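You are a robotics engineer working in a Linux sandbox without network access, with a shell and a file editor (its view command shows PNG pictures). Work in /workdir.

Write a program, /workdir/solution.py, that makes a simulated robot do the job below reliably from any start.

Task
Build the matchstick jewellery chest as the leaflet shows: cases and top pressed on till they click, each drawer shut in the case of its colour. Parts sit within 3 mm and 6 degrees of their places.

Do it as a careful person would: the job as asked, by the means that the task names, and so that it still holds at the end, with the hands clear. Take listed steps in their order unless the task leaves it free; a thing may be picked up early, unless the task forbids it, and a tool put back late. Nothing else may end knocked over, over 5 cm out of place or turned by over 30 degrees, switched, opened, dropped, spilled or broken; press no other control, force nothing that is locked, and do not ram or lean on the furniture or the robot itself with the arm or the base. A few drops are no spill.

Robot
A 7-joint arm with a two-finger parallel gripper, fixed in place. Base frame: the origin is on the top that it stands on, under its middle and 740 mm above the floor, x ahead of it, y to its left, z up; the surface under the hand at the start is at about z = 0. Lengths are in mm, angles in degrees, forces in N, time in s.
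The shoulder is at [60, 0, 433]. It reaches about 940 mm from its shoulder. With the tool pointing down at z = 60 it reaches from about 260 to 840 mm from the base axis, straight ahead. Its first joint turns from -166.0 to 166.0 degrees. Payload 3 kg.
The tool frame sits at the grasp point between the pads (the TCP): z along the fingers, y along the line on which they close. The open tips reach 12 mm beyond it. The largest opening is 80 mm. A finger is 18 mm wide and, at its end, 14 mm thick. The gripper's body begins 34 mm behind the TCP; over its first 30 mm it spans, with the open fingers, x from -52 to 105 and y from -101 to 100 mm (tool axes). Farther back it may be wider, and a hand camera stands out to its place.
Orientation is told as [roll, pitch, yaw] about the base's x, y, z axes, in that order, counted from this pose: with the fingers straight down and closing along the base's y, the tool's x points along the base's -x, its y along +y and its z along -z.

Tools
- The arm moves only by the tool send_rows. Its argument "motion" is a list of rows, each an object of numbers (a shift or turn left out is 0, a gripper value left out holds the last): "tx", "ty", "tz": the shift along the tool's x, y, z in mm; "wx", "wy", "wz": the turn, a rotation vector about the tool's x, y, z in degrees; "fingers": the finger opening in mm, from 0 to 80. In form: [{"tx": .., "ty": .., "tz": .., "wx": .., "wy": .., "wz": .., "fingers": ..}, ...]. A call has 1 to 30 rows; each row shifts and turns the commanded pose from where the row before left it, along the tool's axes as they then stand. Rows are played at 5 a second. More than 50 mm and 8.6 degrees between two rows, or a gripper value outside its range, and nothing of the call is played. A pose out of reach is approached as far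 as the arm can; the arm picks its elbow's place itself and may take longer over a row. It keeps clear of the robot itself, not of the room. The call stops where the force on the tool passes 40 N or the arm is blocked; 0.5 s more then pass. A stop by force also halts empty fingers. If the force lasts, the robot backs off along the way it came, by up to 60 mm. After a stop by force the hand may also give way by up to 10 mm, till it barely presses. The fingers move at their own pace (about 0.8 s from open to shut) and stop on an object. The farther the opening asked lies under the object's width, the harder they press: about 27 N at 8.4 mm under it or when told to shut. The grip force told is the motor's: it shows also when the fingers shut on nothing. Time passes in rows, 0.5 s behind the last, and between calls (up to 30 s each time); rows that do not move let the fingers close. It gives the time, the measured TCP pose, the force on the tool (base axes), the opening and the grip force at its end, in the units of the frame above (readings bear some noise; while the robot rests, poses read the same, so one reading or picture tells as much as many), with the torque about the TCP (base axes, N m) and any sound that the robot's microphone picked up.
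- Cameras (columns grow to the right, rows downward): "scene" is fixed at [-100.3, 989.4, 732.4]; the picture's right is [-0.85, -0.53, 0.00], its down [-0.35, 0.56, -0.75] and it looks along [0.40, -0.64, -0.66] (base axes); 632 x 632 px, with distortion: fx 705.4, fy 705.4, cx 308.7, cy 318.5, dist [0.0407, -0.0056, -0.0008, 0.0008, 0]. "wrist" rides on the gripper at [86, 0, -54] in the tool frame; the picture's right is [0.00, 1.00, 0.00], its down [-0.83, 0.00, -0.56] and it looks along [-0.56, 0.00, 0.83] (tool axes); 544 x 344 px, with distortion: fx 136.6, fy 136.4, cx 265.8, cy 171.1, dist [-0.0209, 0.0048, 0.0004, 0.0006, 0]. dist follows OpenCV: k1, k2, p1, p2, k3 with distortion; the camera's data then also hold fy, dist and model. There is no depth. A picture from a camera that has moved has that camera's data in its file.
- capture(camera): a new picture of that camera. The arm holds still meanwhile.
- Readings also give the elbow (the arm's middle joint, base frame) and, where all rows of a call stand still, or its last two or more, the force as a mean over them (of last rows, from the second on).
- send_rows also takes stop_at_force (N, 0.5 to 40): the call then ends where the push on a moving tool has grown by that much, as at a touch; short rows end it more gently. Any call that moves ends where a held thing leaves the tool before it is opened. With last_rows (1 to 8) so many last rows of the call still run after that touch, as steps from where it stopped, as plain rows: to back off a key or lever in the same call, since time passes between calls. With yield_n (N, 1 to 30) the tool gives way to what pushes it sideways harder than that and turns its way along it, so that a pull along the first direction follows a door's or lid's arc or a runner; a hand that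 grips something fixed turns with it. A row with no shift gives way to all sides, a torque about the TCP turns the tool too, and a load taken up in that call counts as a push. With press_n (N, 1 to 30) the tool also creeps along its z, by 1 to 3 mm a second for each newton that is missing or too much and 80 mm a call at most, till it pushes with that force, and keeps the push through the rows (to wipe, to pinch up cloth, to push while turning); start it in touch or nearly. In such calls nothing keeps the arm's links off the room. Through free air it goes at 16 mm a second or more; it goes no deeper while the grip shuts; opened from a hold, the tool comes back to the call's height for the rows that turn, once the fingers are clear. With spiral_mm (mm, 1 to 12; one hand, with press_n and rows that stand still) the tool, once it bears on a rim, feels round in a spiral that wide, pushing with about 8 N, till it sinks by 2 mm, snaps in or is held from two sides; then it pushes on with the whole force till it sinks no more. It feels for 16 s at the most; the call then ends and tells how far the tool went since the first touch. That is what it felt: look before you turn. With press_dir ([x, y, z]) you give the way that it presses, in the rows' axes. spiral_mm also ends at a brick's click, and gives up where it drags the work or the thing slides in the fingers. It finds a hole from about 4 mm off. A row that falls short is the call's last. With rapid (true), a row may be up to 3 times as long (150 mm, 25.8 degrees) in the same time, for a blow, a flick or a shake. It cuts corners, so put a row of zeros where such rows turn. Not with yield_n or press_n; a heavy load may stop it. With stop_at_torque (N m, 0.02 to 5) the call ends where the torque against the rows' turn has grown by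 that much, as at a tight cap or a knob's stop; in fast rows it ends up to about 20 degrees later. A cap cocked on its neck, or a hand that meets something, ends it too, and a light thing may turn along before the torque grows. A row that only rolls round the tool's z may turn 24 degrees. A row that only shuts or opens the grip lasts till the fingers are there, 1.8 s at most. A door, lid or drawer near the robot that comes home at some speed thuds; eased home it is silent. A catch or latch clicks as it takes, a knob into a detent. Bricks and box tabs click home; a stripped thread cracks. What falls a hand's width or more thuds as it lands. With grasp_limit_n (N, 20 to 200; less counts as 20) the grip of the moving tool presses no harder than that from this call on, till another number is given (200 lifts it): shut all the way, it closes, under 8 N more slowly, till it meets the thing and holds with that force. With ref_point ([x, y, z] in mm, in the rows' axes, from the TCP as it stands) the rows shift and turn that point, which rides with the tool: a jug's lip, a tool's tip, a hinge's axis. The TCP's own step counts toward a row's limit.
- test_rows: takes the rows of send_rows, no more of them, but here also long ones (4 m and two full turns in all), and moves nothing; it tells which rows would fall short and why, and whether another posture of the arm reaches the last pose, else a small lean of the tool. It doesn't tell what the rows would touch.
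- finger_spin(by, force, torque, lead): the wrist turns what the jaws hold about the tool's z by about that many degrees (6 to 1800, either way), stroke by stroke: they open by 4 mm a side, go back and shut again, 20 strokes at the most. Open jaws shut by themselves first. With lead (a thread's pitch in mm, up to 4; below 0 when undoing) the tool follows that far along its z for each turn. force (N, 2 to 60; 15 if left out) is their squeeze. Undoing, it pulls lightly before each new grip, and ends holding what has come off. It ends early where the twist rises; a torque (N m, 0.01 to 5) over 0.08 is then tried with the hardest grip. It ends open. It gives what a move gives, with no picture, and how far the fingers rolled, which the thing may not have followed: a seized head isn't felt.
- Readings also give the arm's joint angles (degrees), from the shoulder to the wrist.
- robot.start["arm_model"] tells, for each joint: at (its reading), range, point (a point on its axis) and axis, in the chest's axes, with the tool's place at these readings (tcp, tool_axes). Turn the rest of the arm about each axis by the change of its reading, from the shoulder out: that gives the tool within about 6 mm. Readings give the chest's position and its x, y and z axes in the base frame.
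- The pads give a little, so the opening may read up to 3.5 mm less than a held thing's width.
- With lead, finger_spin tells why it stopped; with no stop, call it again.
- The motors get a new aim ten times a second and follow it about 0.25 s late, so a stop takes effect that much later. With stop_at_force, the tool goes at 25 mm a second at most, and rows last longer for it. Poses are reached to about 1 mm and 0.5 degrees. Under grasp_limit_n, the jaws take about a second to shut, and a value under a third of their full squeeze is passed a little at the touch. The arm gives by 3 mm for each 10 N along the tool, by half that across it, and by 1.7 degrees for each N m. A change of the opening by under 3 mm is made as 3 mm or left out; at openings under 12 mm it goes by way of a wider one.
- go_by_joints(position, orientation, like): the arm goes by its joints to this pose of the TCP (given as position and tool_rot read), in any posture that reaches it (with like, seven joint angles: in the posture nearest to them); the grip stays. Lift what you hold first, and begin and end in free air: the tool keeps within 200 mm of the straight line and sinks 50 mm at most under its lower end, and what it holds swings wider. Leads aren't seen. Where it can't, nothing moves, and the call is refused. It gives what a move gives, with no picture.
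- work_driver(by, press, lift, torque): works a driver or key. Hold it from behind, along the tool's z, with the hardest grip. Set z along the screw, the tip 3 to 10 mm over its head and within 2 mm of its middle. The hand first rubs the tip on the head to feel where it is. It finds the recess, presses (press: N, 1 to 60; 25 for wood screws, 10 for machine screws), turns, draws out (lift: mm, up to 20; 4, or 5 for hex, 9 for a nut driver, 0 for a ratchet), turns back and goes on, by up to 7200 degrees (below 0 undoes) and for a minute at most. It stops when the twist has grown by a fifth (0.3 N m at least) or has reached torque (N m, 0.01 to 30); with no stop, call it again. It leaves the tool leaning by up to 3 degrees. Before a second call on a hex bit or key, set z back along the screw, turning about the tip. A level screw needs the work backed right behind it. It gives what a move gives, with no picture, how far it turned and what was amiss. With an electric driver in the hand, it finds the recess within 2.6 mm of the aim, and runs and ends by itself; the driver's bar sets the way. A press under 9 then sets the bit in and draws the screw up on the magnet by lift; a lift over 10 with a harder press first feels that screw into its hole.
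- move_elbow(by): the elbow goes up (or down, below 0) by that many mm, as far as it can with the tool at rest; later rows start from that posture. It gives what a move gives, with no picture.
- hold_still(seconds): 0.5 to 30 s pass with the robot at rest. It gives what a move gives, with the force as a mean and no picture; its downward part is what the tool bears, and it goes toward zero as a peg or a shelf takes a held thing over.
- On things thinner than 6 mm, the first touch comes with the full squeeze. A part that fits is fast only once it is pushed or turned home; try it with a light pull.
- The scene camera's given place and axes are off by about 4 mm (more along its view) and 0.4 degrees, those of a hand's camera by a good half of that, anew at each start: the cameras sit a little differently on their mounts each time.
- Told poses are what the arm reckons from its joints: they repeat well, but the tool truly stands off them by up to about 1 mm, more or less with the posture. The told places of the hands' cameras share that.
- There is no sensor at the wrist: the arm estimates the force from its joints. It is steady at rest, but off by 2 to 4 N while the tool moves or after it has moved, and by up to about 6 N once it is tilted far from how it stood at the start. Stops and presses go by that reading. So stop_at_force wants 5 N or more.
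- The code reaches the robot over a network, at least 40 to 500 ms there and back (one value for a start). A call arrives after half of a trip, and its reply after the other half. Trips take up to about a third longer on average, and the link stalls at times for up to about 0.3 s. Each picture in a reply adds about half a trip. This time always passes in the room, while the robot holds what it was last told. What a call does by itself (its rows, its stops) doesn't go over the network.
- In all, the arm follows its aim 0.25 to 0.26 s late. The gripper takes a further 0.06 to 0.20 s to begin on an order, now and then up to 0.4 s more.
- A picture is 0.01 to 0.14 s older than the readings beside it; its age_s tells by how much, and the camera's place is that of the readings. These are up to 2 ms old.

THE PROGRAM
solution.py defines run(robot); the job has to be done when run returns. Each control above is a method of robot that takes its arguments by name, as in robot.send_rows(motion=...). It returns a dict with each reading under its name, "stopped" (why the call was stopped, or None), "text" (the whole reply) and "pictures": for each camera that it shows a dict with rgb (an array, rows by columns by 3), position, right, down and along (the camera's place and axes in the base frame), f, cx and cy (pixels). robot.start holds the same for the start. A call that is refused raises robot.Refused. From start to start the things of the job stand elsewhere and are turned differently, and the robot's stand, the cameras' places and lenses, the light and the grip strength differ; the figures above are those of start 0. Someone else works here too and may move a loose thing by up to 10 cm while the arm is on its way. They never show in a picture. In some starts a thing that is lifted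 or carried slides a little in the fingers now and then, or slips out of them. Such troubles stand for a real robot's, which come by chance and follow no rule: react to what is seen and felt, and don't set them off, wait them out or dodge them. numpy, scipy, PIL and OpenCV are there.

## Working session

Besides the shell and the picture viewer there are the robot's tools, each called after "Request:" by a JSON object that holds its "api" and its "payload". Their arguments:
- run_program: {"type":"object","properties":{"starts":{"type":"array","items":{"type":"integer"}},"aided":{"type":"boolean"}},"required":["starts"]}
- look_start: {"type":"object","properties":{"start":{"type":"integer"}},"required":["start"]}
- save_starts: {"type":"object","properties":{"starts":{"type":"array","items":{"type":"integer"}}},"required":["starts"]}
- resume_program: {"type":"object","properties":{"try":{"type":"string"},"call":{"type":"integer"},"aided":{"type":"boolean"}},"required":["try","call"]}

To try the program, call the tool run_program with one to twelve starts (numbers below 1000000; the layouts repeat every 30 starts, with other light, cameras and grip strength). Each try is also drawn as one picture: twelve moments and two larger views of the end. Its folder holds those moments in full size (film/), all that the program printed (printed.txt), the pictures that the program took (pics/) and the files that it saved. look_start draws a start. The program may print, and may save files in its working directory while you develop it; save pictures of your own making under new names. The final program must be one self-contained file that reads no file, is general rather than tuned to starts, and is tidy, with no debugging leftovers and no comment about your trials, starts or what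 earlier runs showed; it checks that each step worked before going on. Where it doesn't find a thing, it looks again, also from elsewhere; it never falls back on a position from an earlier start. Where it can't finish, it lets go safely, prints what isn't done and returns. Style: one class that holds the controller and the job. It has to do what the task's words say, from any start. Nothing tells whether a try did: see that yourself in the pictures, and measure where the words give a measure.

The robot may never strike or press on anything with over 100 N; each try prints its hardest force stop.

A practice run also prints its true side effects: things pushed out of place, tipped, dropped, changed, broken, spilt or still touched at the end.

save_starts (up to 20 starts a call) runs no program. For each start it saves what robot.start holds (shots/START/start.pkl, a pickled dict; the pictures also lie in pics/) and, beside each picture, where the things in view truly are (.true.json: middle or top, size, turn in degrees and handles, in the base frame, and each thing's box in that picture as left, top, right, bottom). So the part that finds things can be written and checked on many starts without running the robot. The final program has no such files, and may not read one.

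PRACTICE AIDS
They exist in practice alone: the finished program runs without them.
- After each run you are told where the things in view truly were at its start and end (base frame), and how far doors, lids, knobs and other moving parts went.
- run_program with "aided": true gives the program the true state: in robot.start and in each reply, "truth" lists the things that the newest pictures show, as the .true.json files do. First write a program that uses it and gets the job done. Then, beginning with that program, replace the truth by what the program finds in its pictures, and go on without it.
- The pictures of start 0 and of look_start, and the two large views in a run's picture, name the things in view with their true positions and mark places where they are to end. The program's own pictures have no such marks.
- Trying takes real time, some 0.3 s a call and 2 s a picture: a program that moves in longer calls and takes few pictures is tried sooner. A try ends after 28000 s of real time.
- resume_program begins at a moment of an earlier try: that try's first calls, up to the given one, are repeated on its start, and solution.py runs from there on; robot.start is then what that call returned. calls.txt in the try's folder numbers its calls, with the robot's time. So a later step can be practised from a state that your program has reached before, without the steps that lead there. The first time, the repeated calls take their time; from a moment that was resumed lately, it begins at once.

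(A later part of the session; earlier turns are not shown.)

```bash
        view, model = self.setting(view, *names), joined(*((MODELS[name], SEATS[name]) for name in names))
        level = frame((*self.foot[:2, 3], self.board[2, 3]), heading(self.foot))
        upright = search(view, model, level, level, (1, 1, 0.4, 0.08, 0.08, 1), 6, 2)
        leaning = search(view, model, level, level, (2, 2, 2, 2, 3, 2), 14, 3)
        if leaning['score'] > 1.2 * upright['score'] + 2:
            return tilt(leaning['pose'])
        self.foot = upright['pose']
        return 0

    def see_both(self):
        view = self.picture()
        steady = self.see_held(view)
        return self.see_chest(view) < 1 and steady

    def see_placed(self, name):
        """Where a part that was put on the chest lies, counted from its seat."""
        view = self.picture()
        self.see_chest(view)
        seat, view = self.foot @ SEATS[name], self.setting(view, name)
        spread = {'drawer': (6, 0.5, 0.5, 0, 0.5, 0.5), 'cone': (1.5, 1.5, 1, 0, 0, 0)}.get(kind(name), (1, 1, 2, 1, 1, 1))
        fit = search(view, MODELS[name], seat, seat, spread, 12, 4)
        if fit['support'] < 0.15 or resemblance(view, MODELS[name], fit['pose'][None])[0] < 0.3:
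            return None
        return inv(seat) @ fit['pose']

    # ---- taking and putting down

    @staticmethod
    def span(name):
        return WIDTHS[kind(name)] + 13

    def hover(self, name, pose, grasp):
        return shifted(grasp, (0, 0, corners(name, pose)[:, 2].max() + 9 - fingertips(grasp, self.span(name))))

    def fits_at(self, name, pose, grasp):
        return self.comfort(blend(grasp, self.hover(name, pose, grasp), (0, 0.33, 0.67, 1)), self.span(name), name)

    def fits_seat(self, name, grip):
        seat = self.foot @ SEATS[name]
        if kind(name) == 'drawer':
            return self.comfort([seat @ frame((x, 0, 0)) @ grip for x in (-24, -50, -75)], self.span(name), name)
        return self.comfort([shifted(seat @ grip, (0, 0, z)) for z in (0, 25)], self.span(name), name)

    def grips(self, name, pose):
        """Ways to hold the part where it lies, as (cost, pose, grip, lean), with the grip in the part's frame."""
        ideal, yaws, anchors = GRIPS[kind(name)]
        floor = corners(name, pose)[:, 2].min()
        for twin, yaw, anchor, pitch in itertools.product(twins(name, pose), yaws, anchors, range(-180, 180, 10)):
            for lean in (0, 7, -7, 13, -13) if kind(name) == 'case' else (0,):
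                grasp = twin @ tool(anchor, yaw, ideal + pitch, lean)
                if -grasp[2, 2] > 0.5 and abs(grasp[2, 1]) < 0.3:
                    clear = 1.5 if corners(name, pose)[:, 2].max() - floor < 10 else 3
                    grasp[2, 3] += max(0, floor + clear - fingertips(grasp, self.span(name)))
                    cost = abs(pitch) / 25 + yaws[yaw] + anchors[anchor] + abs(lean) / 3
                    yield cost, twin, inv(twin) @ grasp @ frame(roll=lean), frame(roll=-lean)

    def choose_grip(self, name, usable, options=None):
        """The best way to take a loose part with a grip that usable rates above 0."""
        best, least = None, np.inf
        for cost, pose, grip, lean in sorted(options or self.grips(name, self.loose[name]), key=lambda option: option[0]):
            if cost >= least:
                break
            cost += 3 * sum(apart(pose @ grip, failed) < 15 for failed in self.failed_grips)
            cost += abs(self.angles(pose @ grip)[3]) / 400
            comfort = self.fits_at(name, pose, pose @ grip @ lean)
            comfort = min(comfort, usable(grip)) if comfort > 0 else 0
            if comfort > 0 and cost + 3 * (1 - comfort) < least:
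                best, least = (pose, grip, lean), cost + 3 * (1 - comfort)
        return best

    def final_grip(self, name):
        options = None
        if kind(name) == 'drawer':
            if tilt(self.loose[name]) > 10:
                return None
            options = [(0, self.loose[name], DRAWER_GRIP, HERE)]
        return self.choose_grip(name, lambda grip: self.fits_seat(name, grip), options)

    def take(self, name, choice):
        """Takes the part in the chosen way. Gives False if a closer look shows that it lies otherwise."""
        self.loose[name], grip, lean = choice
        expected = self.loose[name]
        self.failed_grips.append(expected @ grip)
        if not self.travel(self.hover(name, expected, expected @ grip @ lean)):
            return False
        self.fingers(self.span(name))
        self.survey(self.picture(), name)
        self.failed_grips.pop()
        pose = self.loose.get(name)
        if pose is None or apart(pose, expected) > 12 or self.fits_at(name, pose, pose @ grip @ lean) <= 0:
            return False
        grasp = pose @ grip @ lean
        hover = self.hover(name, pose, grasp)
        self.failed_grips.append(pose @ grip)
        self.move(hover)
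        self.move(shifted(grasp, (0, 0, 3)), 5, stop_at_force=9)
        self.settle(grasp, 0.6)
        self.fingers(0)
        if abs(self.opening - WIDTHS[kind(name)]) > 3:
            raise RuntimeError(f'the {name} is not between the fingers')
        self.failed_grips.pop()
        self.held, self.in_hand = name, shifted(inv(grip), (inv(self.pose) @ grasp)[:3, 3] * (1, 0, 1))
        del self.loose[name]
        self.move(hover, 5)
        return True

    def holding_at(self, place):
        return place @ inv(self.in_hand)

    def let_go(self):
        name, self.held = self.held, None
        self.fingers(self.span(name))

    def free_place(self, name, grip):
        """A free place on the board to stand the part on with this grip, and to take it from for its seat."""
        final = DRAWER_GRIP if kind(name) == 'drawer' else min(self.grips(name, HERE), key=lambda option: option[0])[2]
        others, sizes = (np.array(column) for column in zip(*self.obstacles(name)[2:]))
        for u, v in itertools.product((-66, 0, 70), (150, 190, 230, 270, -150, -210, -270)):
            place = self.board @ frame((u, v, 0))
            if (gaps(*box(*BOUNDS[kind(name)], place), others, sizes).min() > 15
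                    and min(self.fits_at(name, place, place @ grip), self.fits_at(name, place, place @ final)) > 0.7):
                return place
        return None

    def put_down(self):
        name = self.held
        for _ in range(4):
            place = self.free_place(name, inv(self.in_hand))
            if place is None or not self.travel(self.hover(name, place, self.holding_at(place))):
                break
            view = self.picture()
            steady = self.see_held(view)
            self.survey(view)
            again = self.free_place(name, inv(self.in_hand))
            if again is not None and apart(again, place) < 1:
                self.move(shifted(self.holding_at(place), (0, 0, 2 if steady else 4)), 6)
                self.move(shifted(self.holding_at(place), (0, 0, -0.5)), 2)
                self.loose[name] = place
                self.let_go()
                self.move(self.hover(name, place, self.pose))
                return
        raise RuntimeError(f'no room to put the {name} down')

    def fetch(self, name):
        """Gets the part into the hand, held as its seat needs it."""
        for _ in range(8):
            self.look_for([name])
            if name in self.lost:
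                raise RuntimeError(f'the {name} is not in sight')
            choice = self.final_grip(name)
            if choice:
                if self.take(name, choice):
                    return
                continue
            choice = self.choose_grip(name, lambda grip: self.free_place(name, grip) is not None)
            if not choice:
                break
            if self.take(name, choice):
                self.put_down()
        raise RuntimeError(f'no way to take the {name}')

    # ---- the job

    def line_up(self, name, offset):
        """Brings the held part to an offset from its seat, till a new look agrees."""
        for _ in range(4):
            if self.fits_seat(name, inv(self.in_hand)) <= 0:
                break
            self.settle(self.holding_at(self.foot @ SEATS[name] @ frame(offset)))
            if self.see_both():
                return
        raise RuntimeError(f'the {name} cannot be lined up with its seat')

    def bring(self, name, far, near):
        if not self.travel(self.holding_at(self.foot @ SEATS[name] @ frame(far))):
            raise RuntimeError(f'no way to the seat of the {name}')
        self.see_both()
        self.line_up(name, near)

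    def push_down(self, force, free):
        """Lowers the tool till it bears force more than free, and tells whether something clicked first."""
        for _ in range(24):
            if 'snap' in self.nudge((0, 0, -1.5))['text']:
                return True
            if self.force[2] - free > force:
                break
        return False

    def ease(self):
        self.nudge((0, 0, self.pose[2, 3] - self.aim[2, 3]))

    def lower_in(self, name):
        """Feels the held part into its seat, and tells whether it clicked there."""
        depth = DEPTHS[kind(name)]
        self.bring(name, (0, 0, depth + 22), (0, 0, depth + 4))
        step = 0.8 if name == 'mirror' else 1.4
        for x, y in ((0, 0), (0, 0), (1, 0), (-1, 0), (0, 1), (0, -1), (2, 0), (-2, 0), (1, 1), (-1, -1), (1, -1), (-1, 1)):
            goal = self.holding_at(self.foot @ SEATS[name] @ frame((step * x, step * y, 0)))
            self.settle(shifted(goal, (0, 0, depth + 1.5)))
            free = self.force[2]
            clicked = self.push_down(7, free)
            inside = self.pose[2, 3] - goal[2, 3] < 0.6 * depth
            if inside and not clicked and kind(name) in ('case', 'top'):
                clicked = self.push_down(21, free)
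            if inside or clicked:
                self.ease()
                return clicked
            self.move(shifted(self.pose, (0, 0, 4)), 4)
            self.line_up(name, (0, 0, depth + 4))
        raise RuntimeError(f'the {name} does not find its seat')

    def press_home(self, name):
        """Presses on the middle of a part with shut fingers, and tells whether it clicked."""
        over = self.foot @ SEATS[name] @ tool((0, 0, 54), heading(self.pose) - heading(self.foot))
        self.move(over)
        self.fingers(0)
        self.move(shifted(over, (0, 0, -3 if kind(name) == 'case' else -22)), 6)
        clicked = self.push_down(32, self.force[2])
        self.move(over, 6)
        self.fingers(self.span(name))
        return clicked

    def put_on(self, name):
        self.fetch(name)
        clicked = self.lower_in(name)
        self.let_go()
        self.built.append(name)
        self.move(self.hover(name, self.foot @ SEATS[name], self.pose), 8)
        if not clicked and kind(name) in ('case', 'top'):
            self.press_home(name)
        offset = self.see_placed(name)
        if not clicked and (offset is None or norm(offset[:3, 3]) > 3):
            self.built.remove(name)
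            self.lost[name] = self.foot @ SEATS[name]
            raise RuntimeError(f'the {name} is not on its seat')

    def shut(self, name):
        """Pushes a drawer by its knob till it is seen shut."""
        def knob(x, z=9.5):
            return self.foot @ SEATS[name] @ tool((x, 0, z), 180, 60)

        self.fingers(0)
        stop = -55.5
        for _ in range(3):
            self.move(knob(-80), 10)
            self.move(knob(stop - 4), 3)
            self.settle(knob(stop))
            self.move(knob(-80, 15), 10)
            offset = self.see_placed(name)
            if offset is not None and offset[0, 3] > -1.5:
                return
            stop += 0 if offset is None else min(2, -offset[0, 3])
        raise RuntimeError(f'the {name} does not shut')

    def slide_in(self, name):
        self.fetch(name)
        self.bring(name, (-74, 0, 8), (-59, 0, 0.4))
        for _ in range(4):
            for x in (-49, -38):
                self.move(self.holding_at(self.foot @ SEATS[name] @ frame((x, 0, 0.4))), 2.5)
                if not self.see_both():
                    break
            else:
                break
            self.move(shifted(self.pose, self.foot[:3, 0] * (-62 - x)), 3)
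            self.see_both()
            self.line_up(name, (-59, 0, 0.4))
        else:
            raise RuntimeError(f'the {name} does not go into its case')
        self.move(self.holding_at(self.foot @ SEATS[name] @ frame((-22, 0, 0.4))), 3)
        self.let_go()
        self.built.append(name)
        self.move(self.foot @ SEATS[name] @ tool((-80, 0, 12), 180, 60), 10)
        self.shut(name)

    def recover(self):
        """Gets the hand free after something went wrong."""
        self.note(self.robot.hold_still(seconds=1))
        self.aim = self.pose
        if self.held and self.opening < WIDTHS[kind(self.held)] - 4:
            self.lost[self.held], self.held = self.pose @ self.in_hand, None
        if self.held:
            self.put_down()
        else:
            self.fingers(min(80, self.opening + 13))
            self.move(shifted(self.pose, (0, 0, 35)), 8)

    def build(self):
        whole = self.find_board()
        self.lost = {name: self.board for name in list(SEATS)[1:]}
        self.calibrate(whole)
        self.look_for(list(self.lost), tumbled=False)
        for name in list(SEATS)[1:]:
            for _ in range(5):
                try:
                    self.slide_in(name) if kind(name) == 'drawer' else self.put_on(name)
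                    break
                except RuntimeError as trouble:
                    print(trouble)
                    self.recover()
                    if name in self.built:
                        break
            if name not in self.built and kind(name) in ('case', 'top'):
                break
        self.move(shifted(self.aim, (0, 0, 60)))
E
python - <<'E'
s=open('/workdir/dev/v2/vis.py').read()
a=s.index('def hunt('); b=s.index('def spread_over(')
s=s[:a]+'''def hunt(view, model, seeds, jitter, count, draw=np.random.default_rng(0)):
    """The poses, slid and turned on the level from the seeds, at which the picture looks most like the body."""
    if not len(seeds):
        return []
    scores = resemblance(view, model, seeds)
    best = []
    while len(best) < 3 * count and scores.max() > 0:
        best.append(seeds[scores.argmax()])
        scores[(norm(seeds[:, :3, 3] - best[-1][:3, 3], axis=1) < 4 * jitter)
               & ((seeds[:, :3, :3] * best[-1][:3, :3]).sum((1, 2)) > 2.6)] = 0
    best = np.array(best)
    for share in (1, 0.6, 0.3):
        changes = draw.normal(0, share, (60, 3)) * (jitter, jitter, 6)
        changes[0] = 0
        trials = np.repeat(best[:, None], 60, 1)
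        trials[..., :3, :3] = Rotation.from_euler('z', changes[:, 2:], degrees=True).as_matrix() @ trials[..., :3, :3]
        trials[..., :2, 3] += changes[:, :2]
        scores = resemblance(view, model, trials.reshape(-1, 4, 4)).reshape(len(best), 60)
        best = trials[np.arange(len(best)), scores.argmax(1)]
    scores = scores.max(1)
    return [best[k] for k in np.argsort(-scores)[:count] if scores[k] > 0.45]


def score(fit):
    return fit['score']


'''+s[b:]
s=s.replace("key=lambda fit: fit['score'])","key=score)").replace("state / np.maximum(scales, 1e-3))","state / np.maximum(scales, 1e-3) * (scales > 0))")
open('/workdir/dev/v2/vis.py','w').write(s)
E
cat > spy.py <<'E'


import pickle, traceback, time
LOG = open('log.txt', 'w')
np.set_printoptions(suppress=True, precision=1, linewidth=200)
def log(*a):
    LOG.write(' '.join(str(x) for x in a) + '\n'); LOG.flush()
print = lambda *a: log('PRINT', *a)
KNOWN = ('time_s','position','tool_rot','ft_force','torque','opening','gripper_force','joint angles','elbow','joints allow','chest','mean force')
def extra(r): return [l for l in r['text'].split('\n') if not l.startswith(KNOWN)]
TRUE = {'foot': 'chest foot', 'top': 'chest top', 'mirror': 'little mirror', 'left cone': 'ring cone', 'right cone': 'ring cone'}
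for c in COLOURS:
    TRUE[c + ' case'] = c + ' drawer case'; TRUE[c + ' drawer'] = c + ' little drawer'
def vec(T): return np.r_[T[:3, 3], turn_between(np.eye(4), T)]
class Spy:
    def __init__(s, robot): s.r = robot; s.start = robot.start; s.n = 0; s.truth = robot.start.get('truth', []); s.t = 0; s.shot = None
    def __getattr__(s, k):
        f = getattr(s.r, k)
        def g(**kw):
            r = f(**kw); s.n += 1; s.t = r.get('time_s', s.t)
            if r.get('truth') is not None: s.truth = r['truth']
            e = extra(r)
            if k == 'capture': s.shot = r['pictures'][kw['camera']]
            elif k == 'test_rows':
                if 'fall short' in r['text']: log('  #%d test' % s.n, r['text'][:150].replace('\n', ' '))
            elif e and not (k == 'move_elbow' and 'out of reach' in e[0]) and e != ['heard: snap']: log('  #%d %.0fs' % (s.n, s.t), k, r['position'], r['ft_force'], r['opening'], e)
            return r
        return g
_search = search
FITS = []
def search(*a, **k):
    f = _search(*a, **k); FITS.append(f); return f
class Logged(ChestBuilder):
    nsnap = 0
    def state(self): return {k: (dict(v) if isinstance(v, dict) else list(v) if isinstance(v, list) else v) for k, v in self.__dict__.items() if k not in ('robot', 'random')}
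    def picture(self):
        import inspect
        v = super().picture(); st = [f.function for f in inspect.stack()[1:7]]
        tag = next((f for f in st if f in ('calibrate', 'look_down_on', 'take', 'put_down', 'see_placed', 'line_up', 'bring', 'slide_in')), st[0])
        c = dict(self.robot.shot); c['png'] = cv2.imencode('.png', c.pop('rgb'))[1].tobytes()
        pickle.dump(dict(self.state(), cam=c, truth=self.robot.truth, tag=tag, call=self.robot.n), open('snap_%03d_wrist_%s.pkl' % (self.nsnap, tag), 'wb')); self.nsnap += 1
        return v
    def err(self, name, pose):
        ts = [t for t in self.robot.truth if t['name'] == TRUE[name]]
        if not ts: return ''
        c = moved(pose, np.array(BOUNDS[kind(name)]).mean(1)); t = min(ts, key=lambda t: norm(c - t['centre']))
        d = (c - t['centre']) @ self.board[:3, :3]; a = 0 if kind(name) == 'cone' else (heading(pose) - t['yaw'] - 90 + 180) % 360 - 180
        bad = norm(d) > 2.6 or abs(a) > 2.5 or abs(tilt(pose) - t['tilt']) > 2.5
        return ('BAD' if bad else 'err') + ' %s a%.0f t%.0f/%d' % (d, a, tilt(pose), t['tilt'])
    def calibrate(self, whole):
        super().calibrate(whole); log('mount', vec(self.mount).round(2).tolist(), 'board', self.board[:3, 3], '%.2f' % heading(self.board), self.err('foot', self.foot))
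    def find(self, view, name, tumbled):
        t = time.process_time(); super().find(view, name, tumbled); t = time.process_time() - t
        if name in self.loose:
            e = self.err(name, self.loose[name])
            if tumbled or e.startswith('BAD'): log('  FOUND', self.nsnap - 1, name, vec(inv(self.board) @ self.loose[name]), e, '%.0fs' % t)
        elif tumbled: log('  not found', self.nsnap - 1, name, '%.0fs' % t)
    def best_of(self, view, name, poses):
        p = super().best_of(view, name, poses); self.last_best = None if p is None else (resemblance(view, MODELS[name], p[None])[0], [f['support'] for f in FITS if f['pose'] is p][0]); return p
    def survey(self, view, target=None, tumbled=True):
        super().survey(view, target, tumbled)
        if target: log(' hover', self.nsnap - 1, target, self.last_best and '%.2f/%.2f' % self.last_best, target in self.loose and self.err(target, self.loose[target]), 'lost' * bool(self.lost), *self.lost)
    def see_held(self, view):
        FITS.clear(); old = self.in_hand; r = super().see_held(view); about = frame(self.pose[:3, 3], heading(self.pose))
        d = vec(inv(about) @ self.pose @ self.in_hand @ inv(old) @ inv(self.pose) @ about)
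        log('  held' if r else '  SLID', self.nsnap - 1, d[[0, 1, 2, 4]], ' '.join('%.1f/%.2f' % (f['score'], f['support']) for f in FITS), self.err(self.held, self.pose @ self.in_hand)); return r
    def see_chest(self, view):
        FITS.clear(); old = self.foot; r = super().see_chest(view)
        log('  LEANS %.1f' % r if r else '  chest', self.nsnap - 1, vec(inv(self.board) @ self.foot)[[0, 1, 2, 5]], ' '.join('%.1f/%.2f' % (f['score'], f['support']) for f in FITS), self.err('foot', self.foot) if r else ''); return r
    def see_placed(self, name):
        r = super().see_placed(name); log('PLACED', name, self.nsnap - 1, r is not None and vec(r), '%.2f' % FITS[-1]['support'], self.err(name, self.foot @ SEATS[name]), '#%d t%.0f' % (self.robot.n, self.robot.t)); return r
    def push_down(self, force, free):
        r = super().push_down(force, free)
        if self.held: log('  pushed', r, vec(inv(self.foot @ SEATS[self.held]) @ self.pose @ self.in_hand)[:3], '%.0fN' % (self.force[2] - free))
        else: log('  PRESSED', r, '%.0fN' % (self.force[2] - free))
        return r
    def take(self, name, choice):
        log('take', name, choice[1][:3, 3], np.array(self.angles(choice[0] @ choice[1] @ choice[2])) - (heading(self.board), 0, 0, 0), '#%d t%.0f' % (self.robot.n, self.robot.t)); return super().take(name, choice)
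    def travel(self, goal):
        t = time.process_time(); r = super().travel(goal); t = time.process_time() - t
        if t > 4 or abs(self.joints[2]) > 40 or not r: log('  travel', r, '%.1fs' % t, vec(inv(self.board) @ goal)[:3], self.joints.round())
        return r
def run(robot):
    try: Logged(Spy(robot)).build(); log('END cpu %.0f' % time.process_time())
    except Exception: log(traceback.format_exc())
E
cat > make.py <<'E'
import json,sys,re
geo=open('geo.py').read(); vis=open('vis.py').read().split('\n',2)[2]; mod=open('models.py').read().split('\n',1)[1]
D=json.load(open('dims.json'))
out=geo+vis+'\n\n'+mod+'D.update(%r)\nMODELS = build(D)\n'%{k:round(v,2) for k,v in D.items()}+open('job.py').read()
open('lib.py','w').write(out)
open('/workdir/solution.py','w').write(out+''.join(open(f).read() for f in sys.argv[1:]))
E
python make.py spy.py; cat ../v1/fake.py
```

```text
import sys,json,pickle,os
os.chdir('/workdir/tmp'); sys.path.insert(0,'/workdir')
from solution import *
class Fake:
    def __init__(s,n):
        s.start=pickle.load(open(f'/workdir/shots/{n}/start.pkl','rb')); s.start['truth']=json.load(open(f'/workdir/shots/{n}/pics/000_scene.true.json'))['things']
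        s.pose=tool(s.start['position']); s.op=80; s.path=[]; s.b=None
    def rep(s,text='time_s'):
        r=Rotation.from_matrix((s.pose@DOWN)[:3,:3]).as_euler('xyz',degrees=True)
        return {'position':list(s.pose[:3,3]),'tool_rot':list(r),'ft_force':[0,0,0],'opening':s.op,'joint angles':[0]*7,'stopped':None,'text':text,'time_s':0}
    def send_rows(s,motion,**kw):
        for r in motion:
            T=np.eye(4); T[:3,3]=[r.get(k,0) for k in ('tx','ty','tz')]; T[:3,:3]=Rotation.from_rotvec([r.get(k,0) for k in ('wx','wy','wz')],degrees=True).as_matrix()
            assert norm(T[:3,3])<=50 and Rotation.from_matrix(T[:3,:3]).magnitude()<np.radians(8.6)
            s.pose=s.pose@T
            if 'fingers' in r: s.op=max(r['fingers'],s.w)
        return s.rep()
    def test_rows(s,motion): return {'text':'time_s'}
class B(Aided):
    def snap(s,*a): pass
    def look_at(s,n): s.robot.r.w=WIDTHS[kind(n)]
    def look_at_grasp(s): pass
    def look_at_hand(s): pass
    def look_at_chest(s): pass
    def check(s,n,ok): print('done',n)
    def let_go(s): s.robot.r.w=0; super().let_go()
    def push_down(s,goal,*a): s.move(goal); return True
    def plan(s,goal,*a):
        t=time.process_time(); r=super().plan(goal,*a)
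        print('   %s %.1fs'%(s.held,time.process_time()-t),*([str((inv(s.board)@np.r_[x[:3],1])[:3].round().astype(int))+str(x[3:5].round().astype(int)) for x in r[1:]] if r else ['NONE']))
        return r
    def choose_grip(s,name,final):
        g=super().choose_grip(name,final)
        if g is not None and s.comfort(name,s.loose[name]@g,(name,))<1: print('   comfort %.1f'%s.comfort(name,s.loose[name]@g,(name,)))
        return g
f=Fake(int(sys.argv[1])); f.w=0; b=B(Spy(f))
try: b.build()
except Exception: print(traceback.format_exc()[-600:])
print(open('log.txt').read()[-300:])
```

```bash
cd /workdir; ls; ls dev/v2; wc -l dev/v2/*.py; cat dev/v2/make.py
```

```text
dev
pics
runs
shots
solution.py
start0
tmp
bundle.py
common.py
dims.json
geo.py
job.py
lib.py
make.py
models.py
res.py
resid.pkl
spy.py
state.pkl
t1.py
t2.py
t3.py
t4.py
t5.py
t6.py
t7.py
t8.py
t9.py
vis.py
    99 dev/v2/bundle.py
    31 dev/v2/common.py
    76 dev/v2/geo.py
   704 dev/v2/job.py
  1161 dev/v2/lib.py
     6 dev/v2/make.py
    44 dev/v2/models.py
    13 dev/v2/res.py
    85 dev/v2/spy.py
    14 dev/v2/t1.py
    12 dev/v2/t2.py
    13 dev/v2/t3.py
    26 dev/v2/t4.py
    18 dev/v2/t5.py
    18 dev/v2/t6.py
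    20 dev/v2/t7.py
    31 dev/v2/t8.py
    15 dev/v2/t9.py
   336 dev/v2/vis.py
  2722 total
import json,sys,re
geo=open('geo.py').read(); vis=open('vis.py').read().split('\n',2)[2]; mod=open('models.py').read().split('\n',1)[1]
D=json.load(open('dims.json'))
out=geo+vis+'\n\n'+mod+'D.update(%r)\nMODELS = build(D)\n'%{k:round(v,2) for k,v in D.items()}+open('job.py').read()
open('lib.py','w').write(out)
open('/workdir/solution.py','w').write(out+''.join(open(f).read() for f in sys.argv[1:]))
```

```bash
cd /workdir/dev/v2; cat geo.py; cat vis.py
```

```text
import itertools

import cv2
import numpy as np
from numpy.linalg import inv, norm
from scipy.sparse import csr_matrix
from scipy.sparse.csgraph import dijkstra
from scipy.spatial import cKDTree
from scipy.spatial.transform import Rotation


def frame(position=(0, 0, 0), yaw=0, pitch=0, roll=0):
    pose = np.eye(4)
    pose[:3, :3] = Rotation.from_euler('xyz', [roll, pitch, yaw], degrees=True).as_matrix()
    pose[:3, 3] = position
    return pose


DOWN = np.diag([-1.0, 1.0, -1.0, 1.0])


def tool(position, yaw=0, pitch=0, roll=0):
    return frame(position, yaw, pitch, roll) @ DOWN


def shifted(pose, by):
    pose = pose.copy()
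    pose[:3, 3] += by
    return pose


def heading(pose):
    return np.degrees(np.arctan2(-pose[0, 1], pose[1, 1]))


def turn_between(a, b):
    return Rotation.from_matrix(a[:3, :3].T @ b[:3, :3]).as_rotvec(degrees=True)


def blend(a, b, shares):
    poses = np.tile(np.eye(4), (len(shares), 1, 1))
    poses[:, :3, 3] = a[:3, 3] + np.outer(shares, b[:3, 3] - a[:3, 3])
    turns = Rotation.from_rotvec(np.outer(shares, turn_between(a, b)), degrees=True)
    poses[:, :3, :3] = a[:3, :3] @ turns.as_matrix()
    return poses


def rows_through(poses):
    rows = []
    for a, b in zip(poses, poses[1:]):
        values = [*(a[:3, :3].T @ (b[:3, 3] - a[:3, 3])), *turn_between(a, b)]
        rows.append(dict(zip(('tx', 'ty', 'tz', 'wx', 'wy', 'wz'), map(float, values))))
    return rows


def box(x, y, z, pose=np.eye(4)):
    spans = np.array([x, y, z], float)
    return pose @ frame(spans.mean(1)), np.abs(spans[:, 1] - spans[:, 0]) / 2


def gaps(poses_a, halves_a, poses_b, halves_b):
    """Clearances between two broadcast sets of boxes, by their separating axes."""
    turn_a = np.swapaxes(poses_a[..., :3, :3], -1, -2)
    turn = turn_a @ poses_b[..., :3, :3]
    size = np.abs(turn)
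    shift = (turn_a @ (poses_b[..., :3, 3] - poses_a[..., :3, 3])[..., None])[..., 0]
    faces_a = np.abs(shift) - halves_a - (size * halves_b[..., None, :]).sum(-1)
    faces_b = np.abs((turn * shift[..., None]).sum(-2)) - halves_b - (size * halves_a[..., None]).sum(-2)
    i, j = [1, 2, 0], [2, 0, 1]
    edges = (np.abs(shift[..., j, None] * turn[..., i, :] - shift[..., i, None] * turn[..., j, :])
             - halves_a[..., i, None] * size[..., j, :] - halves_a[..., j, None] * size[..., i, :]
             - halves_b[..., None, i] * size[..., j] - halves_b[..., None, j] * size[..., i])
    edges = np.where(size < 0.999, edges / np.sqrt(np.maximum(1 - turn ** 2, 1e-6)), -np.inf)
    return np.maximum(np.maximum(faces_a.max(-1), faces_b.max(-1)), edges.max((-1, -2)))


from geo import *
from scipy.ndimage import map_coordinates

COLOURS = ('red', 'green', 'blue', 'yellow')
TINTS = {'room': (170, 170, 170), 'hand': (150, 150, 150), 'mat': (55, 58, 62), 'glass': (45, 47, 50),
         'wood': (179, 122, 66), 'sticks': (114, 80, 44), 'pale': (175, 132, 78), 'brown': (95, 55, 31), 'dark': (28, 19, 11),
         'felt': (60, 15, 12), 'red': (120, 25, 16), 'green': (30, 70, 24), 'blue': (24, 36, 95), 'yellow': (160, 122, 25)}
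STUFF = {name: k for k, name in enumerate(TINTS)}
PAINT = np.array(list(TINTS.values()), float)


def moved(pose, points):
    return points @ pose[:3, :3].T + pose[:3, 3]


def prism(stuff, bottom, top):
    after = np.roll(bottom, -1, 0)
    axis = np.cross(bottom[1] - bottom[0], bottom[2] - bottom[1])
    normals = np.r_[np.cross(after - bottom, top - bottom), [-axis, axis]]
    normals /= norm(normals, axis=1, keepdims=True)
    offsets = (normals * np.r_[bottom, bottom[:1], top[:1]]).sum(1)
    edges = np.stack([np.r_[bottom, top, bottom], np.r_[after, np.roll(top, -1, 0), top]], 1)
    return np.c_[normals, offsets], edges, STUFF[stuff]


def block(stuff, x, y, z):
    (x0, x1), (y0, y1), z = (np.sort(s) if np.ndim(s) else (-s, s) for s in (x, y, z))
    return prism(stuff, *(np.array([(x0, y0, h), (x1, y0, h), (x1, y1, h), (x0, y1, h)], float) for h in z))


def turned(stuff, radii, z, pose=np.eye(4), sides=16):
    angles = np.arange(sides) * 2 * np.pi / sides
    return prism(stuff, *(moved(pose, np.c_[r * np.cos(angles), r * np.sin(angles), np.full(sides, h)])
                          for r, h in zip(radii, z)))


def shape(*solids):
    planes, edges, stuffs = zip(*solids)
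    counts = [len(p) for p in planes]
    edges = np.concatenate(edges)
    middle = (edges.min((0, 1)) + edges.max((0, 1))) / 2
    return {'planes': np.concatenate(planes), 'firsts': np.cumsum([0] + counts[:-1]), 'edges': edges,
            'solid': np.repeat(np.arange(len(counts)), counts), 'stuff': np.array(stuffs),
            'solids': solids, 'middle': middle, 'radius': norm(edges - middle, axis=2).max()}


def cast(bodies, origin, rays):
    """Depth, stuff, normal and body that each unit ray meets first."""
    depth, normal = np.full(len(rays), np.inf), np.zeros((len(rays), 3))
    stuff, body = np.zeros(len(rays), int), np.full(len(rays), -1)
    for k, (model, pose) in enumerate(bodies):
        middle = moved(pose, model['middle']) - origin
        near = np.flatnonzero(middle @ middle - np.maximum(rays @ middle, 0) ** 2 < model['radius'] ** 2)
        if not len(near):
            continue
        normals = model['planes'][:, :3] @ pose[:3, :3].T
        slope = rays[near] @ normals.T + 1e-12
        reach = (model['planes'][:, 3] - normals @ (origin - pose[:3, 3])) / slope
        entries = np.where(slope < 0, reach, -np.inf)
        enter = np.maximum.reduceat(entries, model['firsts'], 1)
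        leave = np.minimum.reduceat(np.where(slope > 0, reach, np.inf), model['firsts'], 1)
        enter[(enter > leave) | (enter < 0)] = np.inf
        first = enter.min(1) < depth[near] - 1e-6
        near, solid = near[first], enter[first].argmin(1)
        face = np.where(model['solid'] == solid[:, None], entries[first], -np.inf).argmax(1)
        depth[near], normal[near], stuff[near], body[near] = enter[first].min(1), normals[face], model['stuff'][solid], k
    return depth, stuff, normal, body


def develop(shot):
    lens = np.array([[shot['f'], 0, shot['cx']], [0, shot['fy'], shot['cy']], [0, 0, 1]])
    maps = cv2.initUndistortRectifyMap(lens, np.array(shot['dist']), None, lens, shot['rgb'].shape[1::-1], cv2.CV_32FC1)
    place = np.eye(4)
    place[:3, :3] = Rotation.from_matrix(np.array([shot['right'], shot['down'], shot['along']]).T).as_matrix()
    place[:3, 3] = shot['position']
    rgb = cv2.remap(shot['rgb'].astype(np.float32), *maps, cv2.INTER_CUBIC, borderMode=cv2.BORDER_REPLICATE)
    rgb = np.maximum(rgb, 0)
    return {'rgb': rgb, 'likeness': likeness(rgb), 'lens': lens, 'place': place, 'hand': place}


def project(view, points):
    seen = moved(inv(view['place']), points) @ view['lens'].T
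    return seen[..., :2] / np.maximum(seen[..., 2:], 1)


def rays_of(view, pixels):
    rays = np.c_[pixels, np.ones(len(pixels))] @ inv(view['lens']).T @ view['place'][:3, :3].T
    return rays / norm(rays, axis=1, keepdims=True)


def within(view, pixels, margin=0):
    return ((pixels >= margin) & (pixels <= np.array(view['rgb'].shape[1::-1]) - 1 - margin)).all(-1)


def outline(view, model, pose, others):
    """Points on the visible edges of a body, the directions across them, their runs and the stuffs on both sides."""
    ends, origin = moved(pose, model['edges']), view['place'][:3, 3]
    counts = np.clip(np.rint(norm(np.diff(project(view, ends), axis=1)[:, 0], axis=1) / 1.5), 1, 240).astype(int)
    edge = np.repeat(np.arange(len(ends)), counts)
    share = (np.arange(len(edge)) - (np.cumsum(counts) - counts)[edge] + 0.5) / counts[edge]
    tangents = (ends[:, 1] - ends[:, 0])[edge]
    points = ends[edge, 0] + share[:, None] * tangents
    across, distance = unit(np.cross(tangents, points - origin)), norm(points - origin, axis=1)
    met = cast([(model, pose)] + others, origin, unit(np.r_[points - 0.04 * across, points + 0.04 * across] - origin))
    depth, stuff, normal, body = (a.reshape(2, len(edge), *a.shape[1:]) for a in met)
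    keep = (((np.abs(depth - distance) < 0.6) & (body == 0)).any(0) & (depth > distance - 0.6).all(0)
            & ((stuff[0] != stuff[1]) | ((normal[0] * normal[1]).sum(1) < 0.7) | (depth.max(0) > distance + 6))
            & (stuff != STUFF['hand']).all(0) & within(view, project(view, points), 3))
    marks = np.c_[edge, (share * np.ceil(counts / 8)[edge]).astype(int), stuff.T][keep]
    marks, run = np.unique(marks, axis=0, return_inverse=True)
    return points[keep], across[keep], run.ravel(), marks[:, 2:], edge[keep], share[keep]


def unit(vectors):
    return vectors / (norm(vectors, axis=-1, keepdims=True) + 1e-9)


def steps_seen(view, model, pose, others, reach):
    """For each run of edge points: the offsets (pixels) and strengths of the colour steps that the picture shows near it."""
    points, across, run, stuffs, edge, share = outline(view, model, pose, others)
    if not len(run):
        return None
    pixels = project(view, points)
    way = (project(view, points + 0.1 * across) - pixels) / 0.1
    offsets = np.arange(-reach - 1.25, reach + 1.3, 0.5)
    spots = (pixels[:, None] + offsets[:, None] * unit(way)[:, None]).astype(np.float32)
    counts = np.bincount(run)
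    mean = csr_matrix((1 / counts[run], (run, np.arange(len(run)))))
    profile = (mean @ cv2.remap(view['rgb'], spots, None, cv2.INTER_CUBIC).reshape(len(run), -1)).reshape(len(counts), -1, 3)
    change = profile[:, 3:] - profile[:, :-3]
    level = norm(profile[:, 3:] + profile[:, :-3], axis=2) / 2
    expected = unit(np.array([PAINT[stuffs[:, 1]] * shade - PAINT[stuffs[:, 0]] for shade in (0.55, 1, 1.8)]))
    step = np.maximum(np.einsum('rkc,src->srk', change, expected).max(0), 1e-3)
    before, here, after = step[:, :-2], step[:, 1:-1], step[:, 2:]
    peak = (here > before) & (here >= after)
    offsets = offsets[2:-3] + 0.25 + 0.25 * (after - before) / np.maximum(2 * here - before - after, 1e-6) * peak
    contrast = here * (here / (norm(change, axis=2)[:, 1:-1] + 1e-2)) / (8 + 0.15 * level[:, 1:-1] + 12 / np.sqrt(counts)[:, None])
    return {'offsets': offsets, 'strengths': peak * contrast ** 2 / (1 + contrast ** 2), 'weights': np.minimum(counts / 8, 1),
            'rates': mean @ (np.c_[across, np.cross(points, across)] * norm(way, axis=1, keepdims=True)),
            'mean': mean, 'edge': edge, 'share': share, 'n3': across * norm(way, axis=1, keepdims=True), 'points': points, 'stuffs': stuffs, 'run': run}


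def levers(about):
    """The twist in the base frame that each shift (mm) and turn (degree) in the given frame makes."""
    turn = about[:3, :3] * np.radians(1)
    return np.block([[about[:3, :3], np.cross(about[:3, 3], turn.T).T], [np.zeros((3, 3)), turn]])


def twist(values):
    pose = frame(values[:3])
    pose[:3, :3] = Rotation.from_rotvec(values[3:], degrees=True).as_matrix()
    return pose


def pull(seen, expected, width):
    """Each run's likeliest offset near the expected one, and its weight."""
    likely = seen['strengths'] * np.exp(-0.5 * ((seen['offsets'] - expected[:, None]) / width) ** 2)
    best = likely.argmax(1)[:, None]
    return np.take_along_axis(seen['offsets'], best, 1)[:, 0], likely.max(1) * seen['weights']


def refine(views, model, pose, about, spread, prior, reaches=(3, 2), mount=(0,) * 6):
    """Fits pose to the pictures. It may shift and turn in the frame about by spread, counted from prior."""
    scales = np.r_[spread, mount]
    start = inv(about) @ pose @ inv(prior) @ about
    state = np.r_[start[:3, 3], turn_between(np.eye(4), start), np.zeros(6)]
    for reach in reaches:
        here = about @ twist(state[:6])
        pose, found = here @ inv(about) @ prior, []
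        for view in views:
            view = {**view, 'place': view['hand'] @ twist(state[6:]) @ inv(view['hand']) @ view['place']}
            seen = steps_seen(view, model, pose, view['others'], reach)
            if seen:
                seen['rates'] = seen['rates'] @ np.c_[levers(here), -levers(view['hand'])]
                found.append(seen)
        if not found:
            return {'pose': pose, 'score': 0, 'support': 0, 'mount': np.eye(4), 'doubt': np.array(spread), 'runs': 0}
        seen = {key: np.concatenate([s[key] for s in found]) for key in ('offsets', 'strengths', 'weights', 'rates')}
        rates, change = seen['rates'] * scales, np.zeros(12)
        for width in np.linspace(reach / 2, reach / 3, 5):
            offsets, weights = pull(seen, rates @ change, width)
            normal = rates.T @ (rates * weights[:, None]) * GAIN + np.eye(12)
            change = np.linalg.solve(normal, rates.T @ (weights * offsets) * GAIN - state / np.maximum(scales, 1e-3) * (scales > 0))
        state = state + change * scales
    total = seen['weights'].sum()
    return {'pose': about @ twist(state[:6]) @ inv(about) @ prior, 'score': weights.sum() - BASE * total, 'support': weights.sum() / total,
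            'mount': twist(state[6:]), 'doubt': (np.sqrt(np.diag(inv(normal))) * scales)[:6], 'runs': total}


GAIN, BASE = 2., 0.15


def search(view, model, pose, about, spread, reach, tries=6, draw=np.random.default_rng(0)):
    """The best fit among the likeliest poses within reach (pixels) of pose."""
    seeds = [pose]
    seen = steps_seen(view, model, pose, view['others'], reach)
    if seen:
        rates = seen['rates'] @ levers(about)
        changes = draw.uniform(-1, 1, (6000, 6)) * spread * draw.uniform(0.3, 2, (6000, 1))
        grid = np.arange(-reach - 3, reach + 3.1, 0.5)
        table = np.stack([pull(seen, np.full(len(rates), offset), 1.2)[1] for offset in grid], 1)
        offsets = changes @ rates.T
        scores = table[np.arange(len(rates)), np.clip(np.rint(2 * (offsets - grid[0])), 0, len(grid) - 1).astype(int)].sum(1)
        for _ in range(tries):
            best = scores.argmax()
            seeds.append(about @ twist(changes[best]) @ inv(about) @ pose)
            scores[np.sqrt(((offsets - offsets[best]) ** 2).mean(1)) < 1.8] = -1
    return max((refine([view], model, seed, about, spread, pose, (4, 3, 2)) for seed in seeds), key=score)


def chroma(rgb):
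    logs = np.log(rgb + 8)
    return logs[..., 0] - logs[..., 1] + 1j * (logs[..., 2] - logs[..., 1])


def likeness(rgb):
    """How much each pixel looks like each stuff, from 0 to 1."""
    rgb = cv2.GaussianBlur(rgb, (0, 0), 0.6)
    colour = chroma(rgb)
    plain = colour[np.abs(colour) < 0.25]
    colour = colour - np.median(plain.real) - 1j * np.median(plain.imag)
    grey = np.exp(-0.5 * (np.abs(colour) / 0.16) ** 2)
    maps = []
    for name, tint in zip(TINTS, chroma(PAINT)):
        width = {'green': 0.5, 'blue': 0.6, 'red': 0.33, 'felt': 0.4, 'yellow': 0.17}.get(name, 0.24)
        hue = np.exp(-0.5 * (np.angle(colour * np.conj(tint)) / width) ** 2)
        maps.append(grey if abs(tint) < 0.2 else hue * (1 - grey))
    bright = np.log(rgb.mean(2) + 8)
    dark = np.clip(0.1 + np.percentile(bright, 15) - bright, 0, 0.7) / 0.7
    maps[STUFF['dark']] = np.maximum(dark, 0.15 * (1 - grey))
    maps[STUFF['sticks']] *= 1 - 0.6 * dark
    return np.array(maps, np.float32)


def sprite(model, way):
    """Points on and around a body as seen from a direction, with their stuffs and weights."""
    if way not in model.setdefault('sprites', {}):
        toward = unit(np.array(way, float))
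        side = unit(np.cross(toward, (0.01, 0.02, 1)))
        axes = np.array([side, np.cross(toward, side)])
        flat = (model['edges'][:, 0] - model['middle']) @ axes.T
        grid = np.mgrid[-1:1:60j, -1:1:60j].reshape(2, -1).T * (np.abs(flat).max(0) * 1.25 + 5)
        origin = model['middle'] + 8 * model['radius'] * toward
        rays = unit(model['middle'] + grid @ axes - origin)
        depth, stuff, _, body = cast([(model, np.eye(4))], origin, rays)
        points = origin + rays * np.where(body < 0, 8 * model['radius'], depth)[:, None]
        gap = cKDTree(grid[body == 0]).query(grid)[0]
        stuff[(body < 0) & ((gap < 2) | (gap > 7))] = -1
        kinds, counts = np.unique(stuff[stuff >= 0], return_counts=True)
        counts = (1.6 * np.sqrt(counts)).astype(int)
        shuffled = np.random.default_rng(0).permutation(len(stuff))
        chosen = np.concatenate([shuffled[stuff[shuffled] == kind][:count] for kind, count in zip(kinds, counts)])
        weights = counts * np.where(kinds >= STUFF['red'], 2.5, 1)
        model['sprites'][way] = points[chosen], stuff[chosen], counts, weights / weights.sum()
    return model['sprites'][way]


def resemblance(view, model, poses):
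    ways = np.einsum('ni,nij->nj', view['place'][:3, 3] - poses[:, :3, 3] - poses[:, :3, :3] @ model['middle'], poses[:, :3, :3])
    ways = np.rint(4 * unit(ways)).astype(int)
    codes = ways @ (100, 10, 1)
    cameras = (view['lens'] @ inv(view['place'])[:3] @ poses).astype(np.float32)
    scores = np.zeros(len(poses))
    height, width = view['rgb'].shape[:2]
    for code in np.unique(codes):
        group = np.flatnonzero(codes == code)
        points, stuff, counts, weights = sprite(model, tuple(ways[group[0]]))
        x, y, z = np.moveaxis(cameras[group] @ np.c_[points, np.ones(len(points))].T.astype(np.float32), 1, 0)
        z = np.maximum(z, 1)
        x, y = np.clip(x / z + 0.5, 0, width - 1).astype(int), np.clip(y / z + 0.5, 0, height - 1).astype(int)
        means = np.add.reduceat(view['likeness'][stuff, y, x], np.cumsum(counts) - counts, 1) / counts
        scores[group] = np.exp(np.log(0.1 + 0.9 * means) @ weights)
    return scores


def hunt(view, model, seeds, jitter, count, draw=np.random.default_rng(0)):
    """The poses, slid and turned on the level from the seeds, at which the picture looks most like the body."""
    if not len(seeds):
        return []
    scores = resemblance(view, model, seeds)
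    best = []
    while len(best) < 3 * count and scores.max() > 0:
        best.append(seeds[scores.argmax()])
        scores[(norm(seeds[:, :3, 3] - best[-1][:3, 3], axis=1) < 4 * jitter)
               & ((seeds[:, :3, :3] * best[-1][:3, :3]).sum((1, 2)) > 2.6)] = 0
    best = np.array(best)
    for share in (1, 0.6, 0.3):
        changes = draw.normal(0, share, (60, 3)) * (jitter, jitter, 6)
        changes[0] = 0
        trials = np.repeat(best[:, None], 60, 1)
        trials[..., :3, :3] = Rotation.from_euler('z', changes[:, 2:], degrees=True).as_matrix() @ trials[..., :3, :3]
        trials[..., :2, 3] += changes[:, :2]
        scores = resemblance(view, model, trials.reshape(-1, 4, 4)).reshape(len(best), 60)
        best = trials[np.arange(len(best)), scores.argmax(1)]
    scores = scores.max(1)
    return [best[k] for k in np.argsort(-scores)[:count] if scores[k] > 0.45]


def score(fit):
    return fit['score']


def spread_over(places, rests, turn):
    """Every resting pose at every place and every heading."""
    turned_rests = np.array([frame(yaw=yaw) @ rest for rest in rests for yaw in range(0, 360, turn)])
    poses = np.repeat(turned_rests[None], len(places), 0)
    poses[..., :3, 3] += places[:, None]
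    return poses.reshape(-1, 4, 4)


def joined(*bodies):
    solids = []
    for model, pose in bodies:
        for planes, edges, stuff in model['solids']:
            normals = planes[:, :3] @ pose[:3, :3].T
            solids.append((np.c_[normals, planes[:, 3] + normals @ pose[:3, 3]], moved(pose, edges), stuff))
    return shape(*solids)


def among(view, others, hiding=()):
    """The view, with the pixels that the bodies in hiding account for made neutral."""
    mask = np.zeros(view['rgb'].shape[:2], np.uint8)
    for model, pose in hiding:
        for _, edges, _ in model['solids']:
            corners = np.clip(project(view, moved(pose, edges[:, 0])), -5000, 5000)
            cv2.fillConvexPoly(mask, cv2.convexHull(np.rint(corners).astype(np.int32)), 1)
    return {**view, 'others': others, 'likeness': np.where(mask, np.float32(0.3), view['likeness']),
            'colourful': np.where(mask, 0, 1 - view['likeness'][0])}


def colourful(view, places, size):
    """Those places at which the picture shows something with colour that is not accounted for."""
    pixels = project(view, places)
    inside = within(view, pixels, 4)
    x, y = pixels[inside].astype(int).T
    return places[inside][cv2.blur(view['colourful'], (size, size))[y, x] > 0.2]
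```

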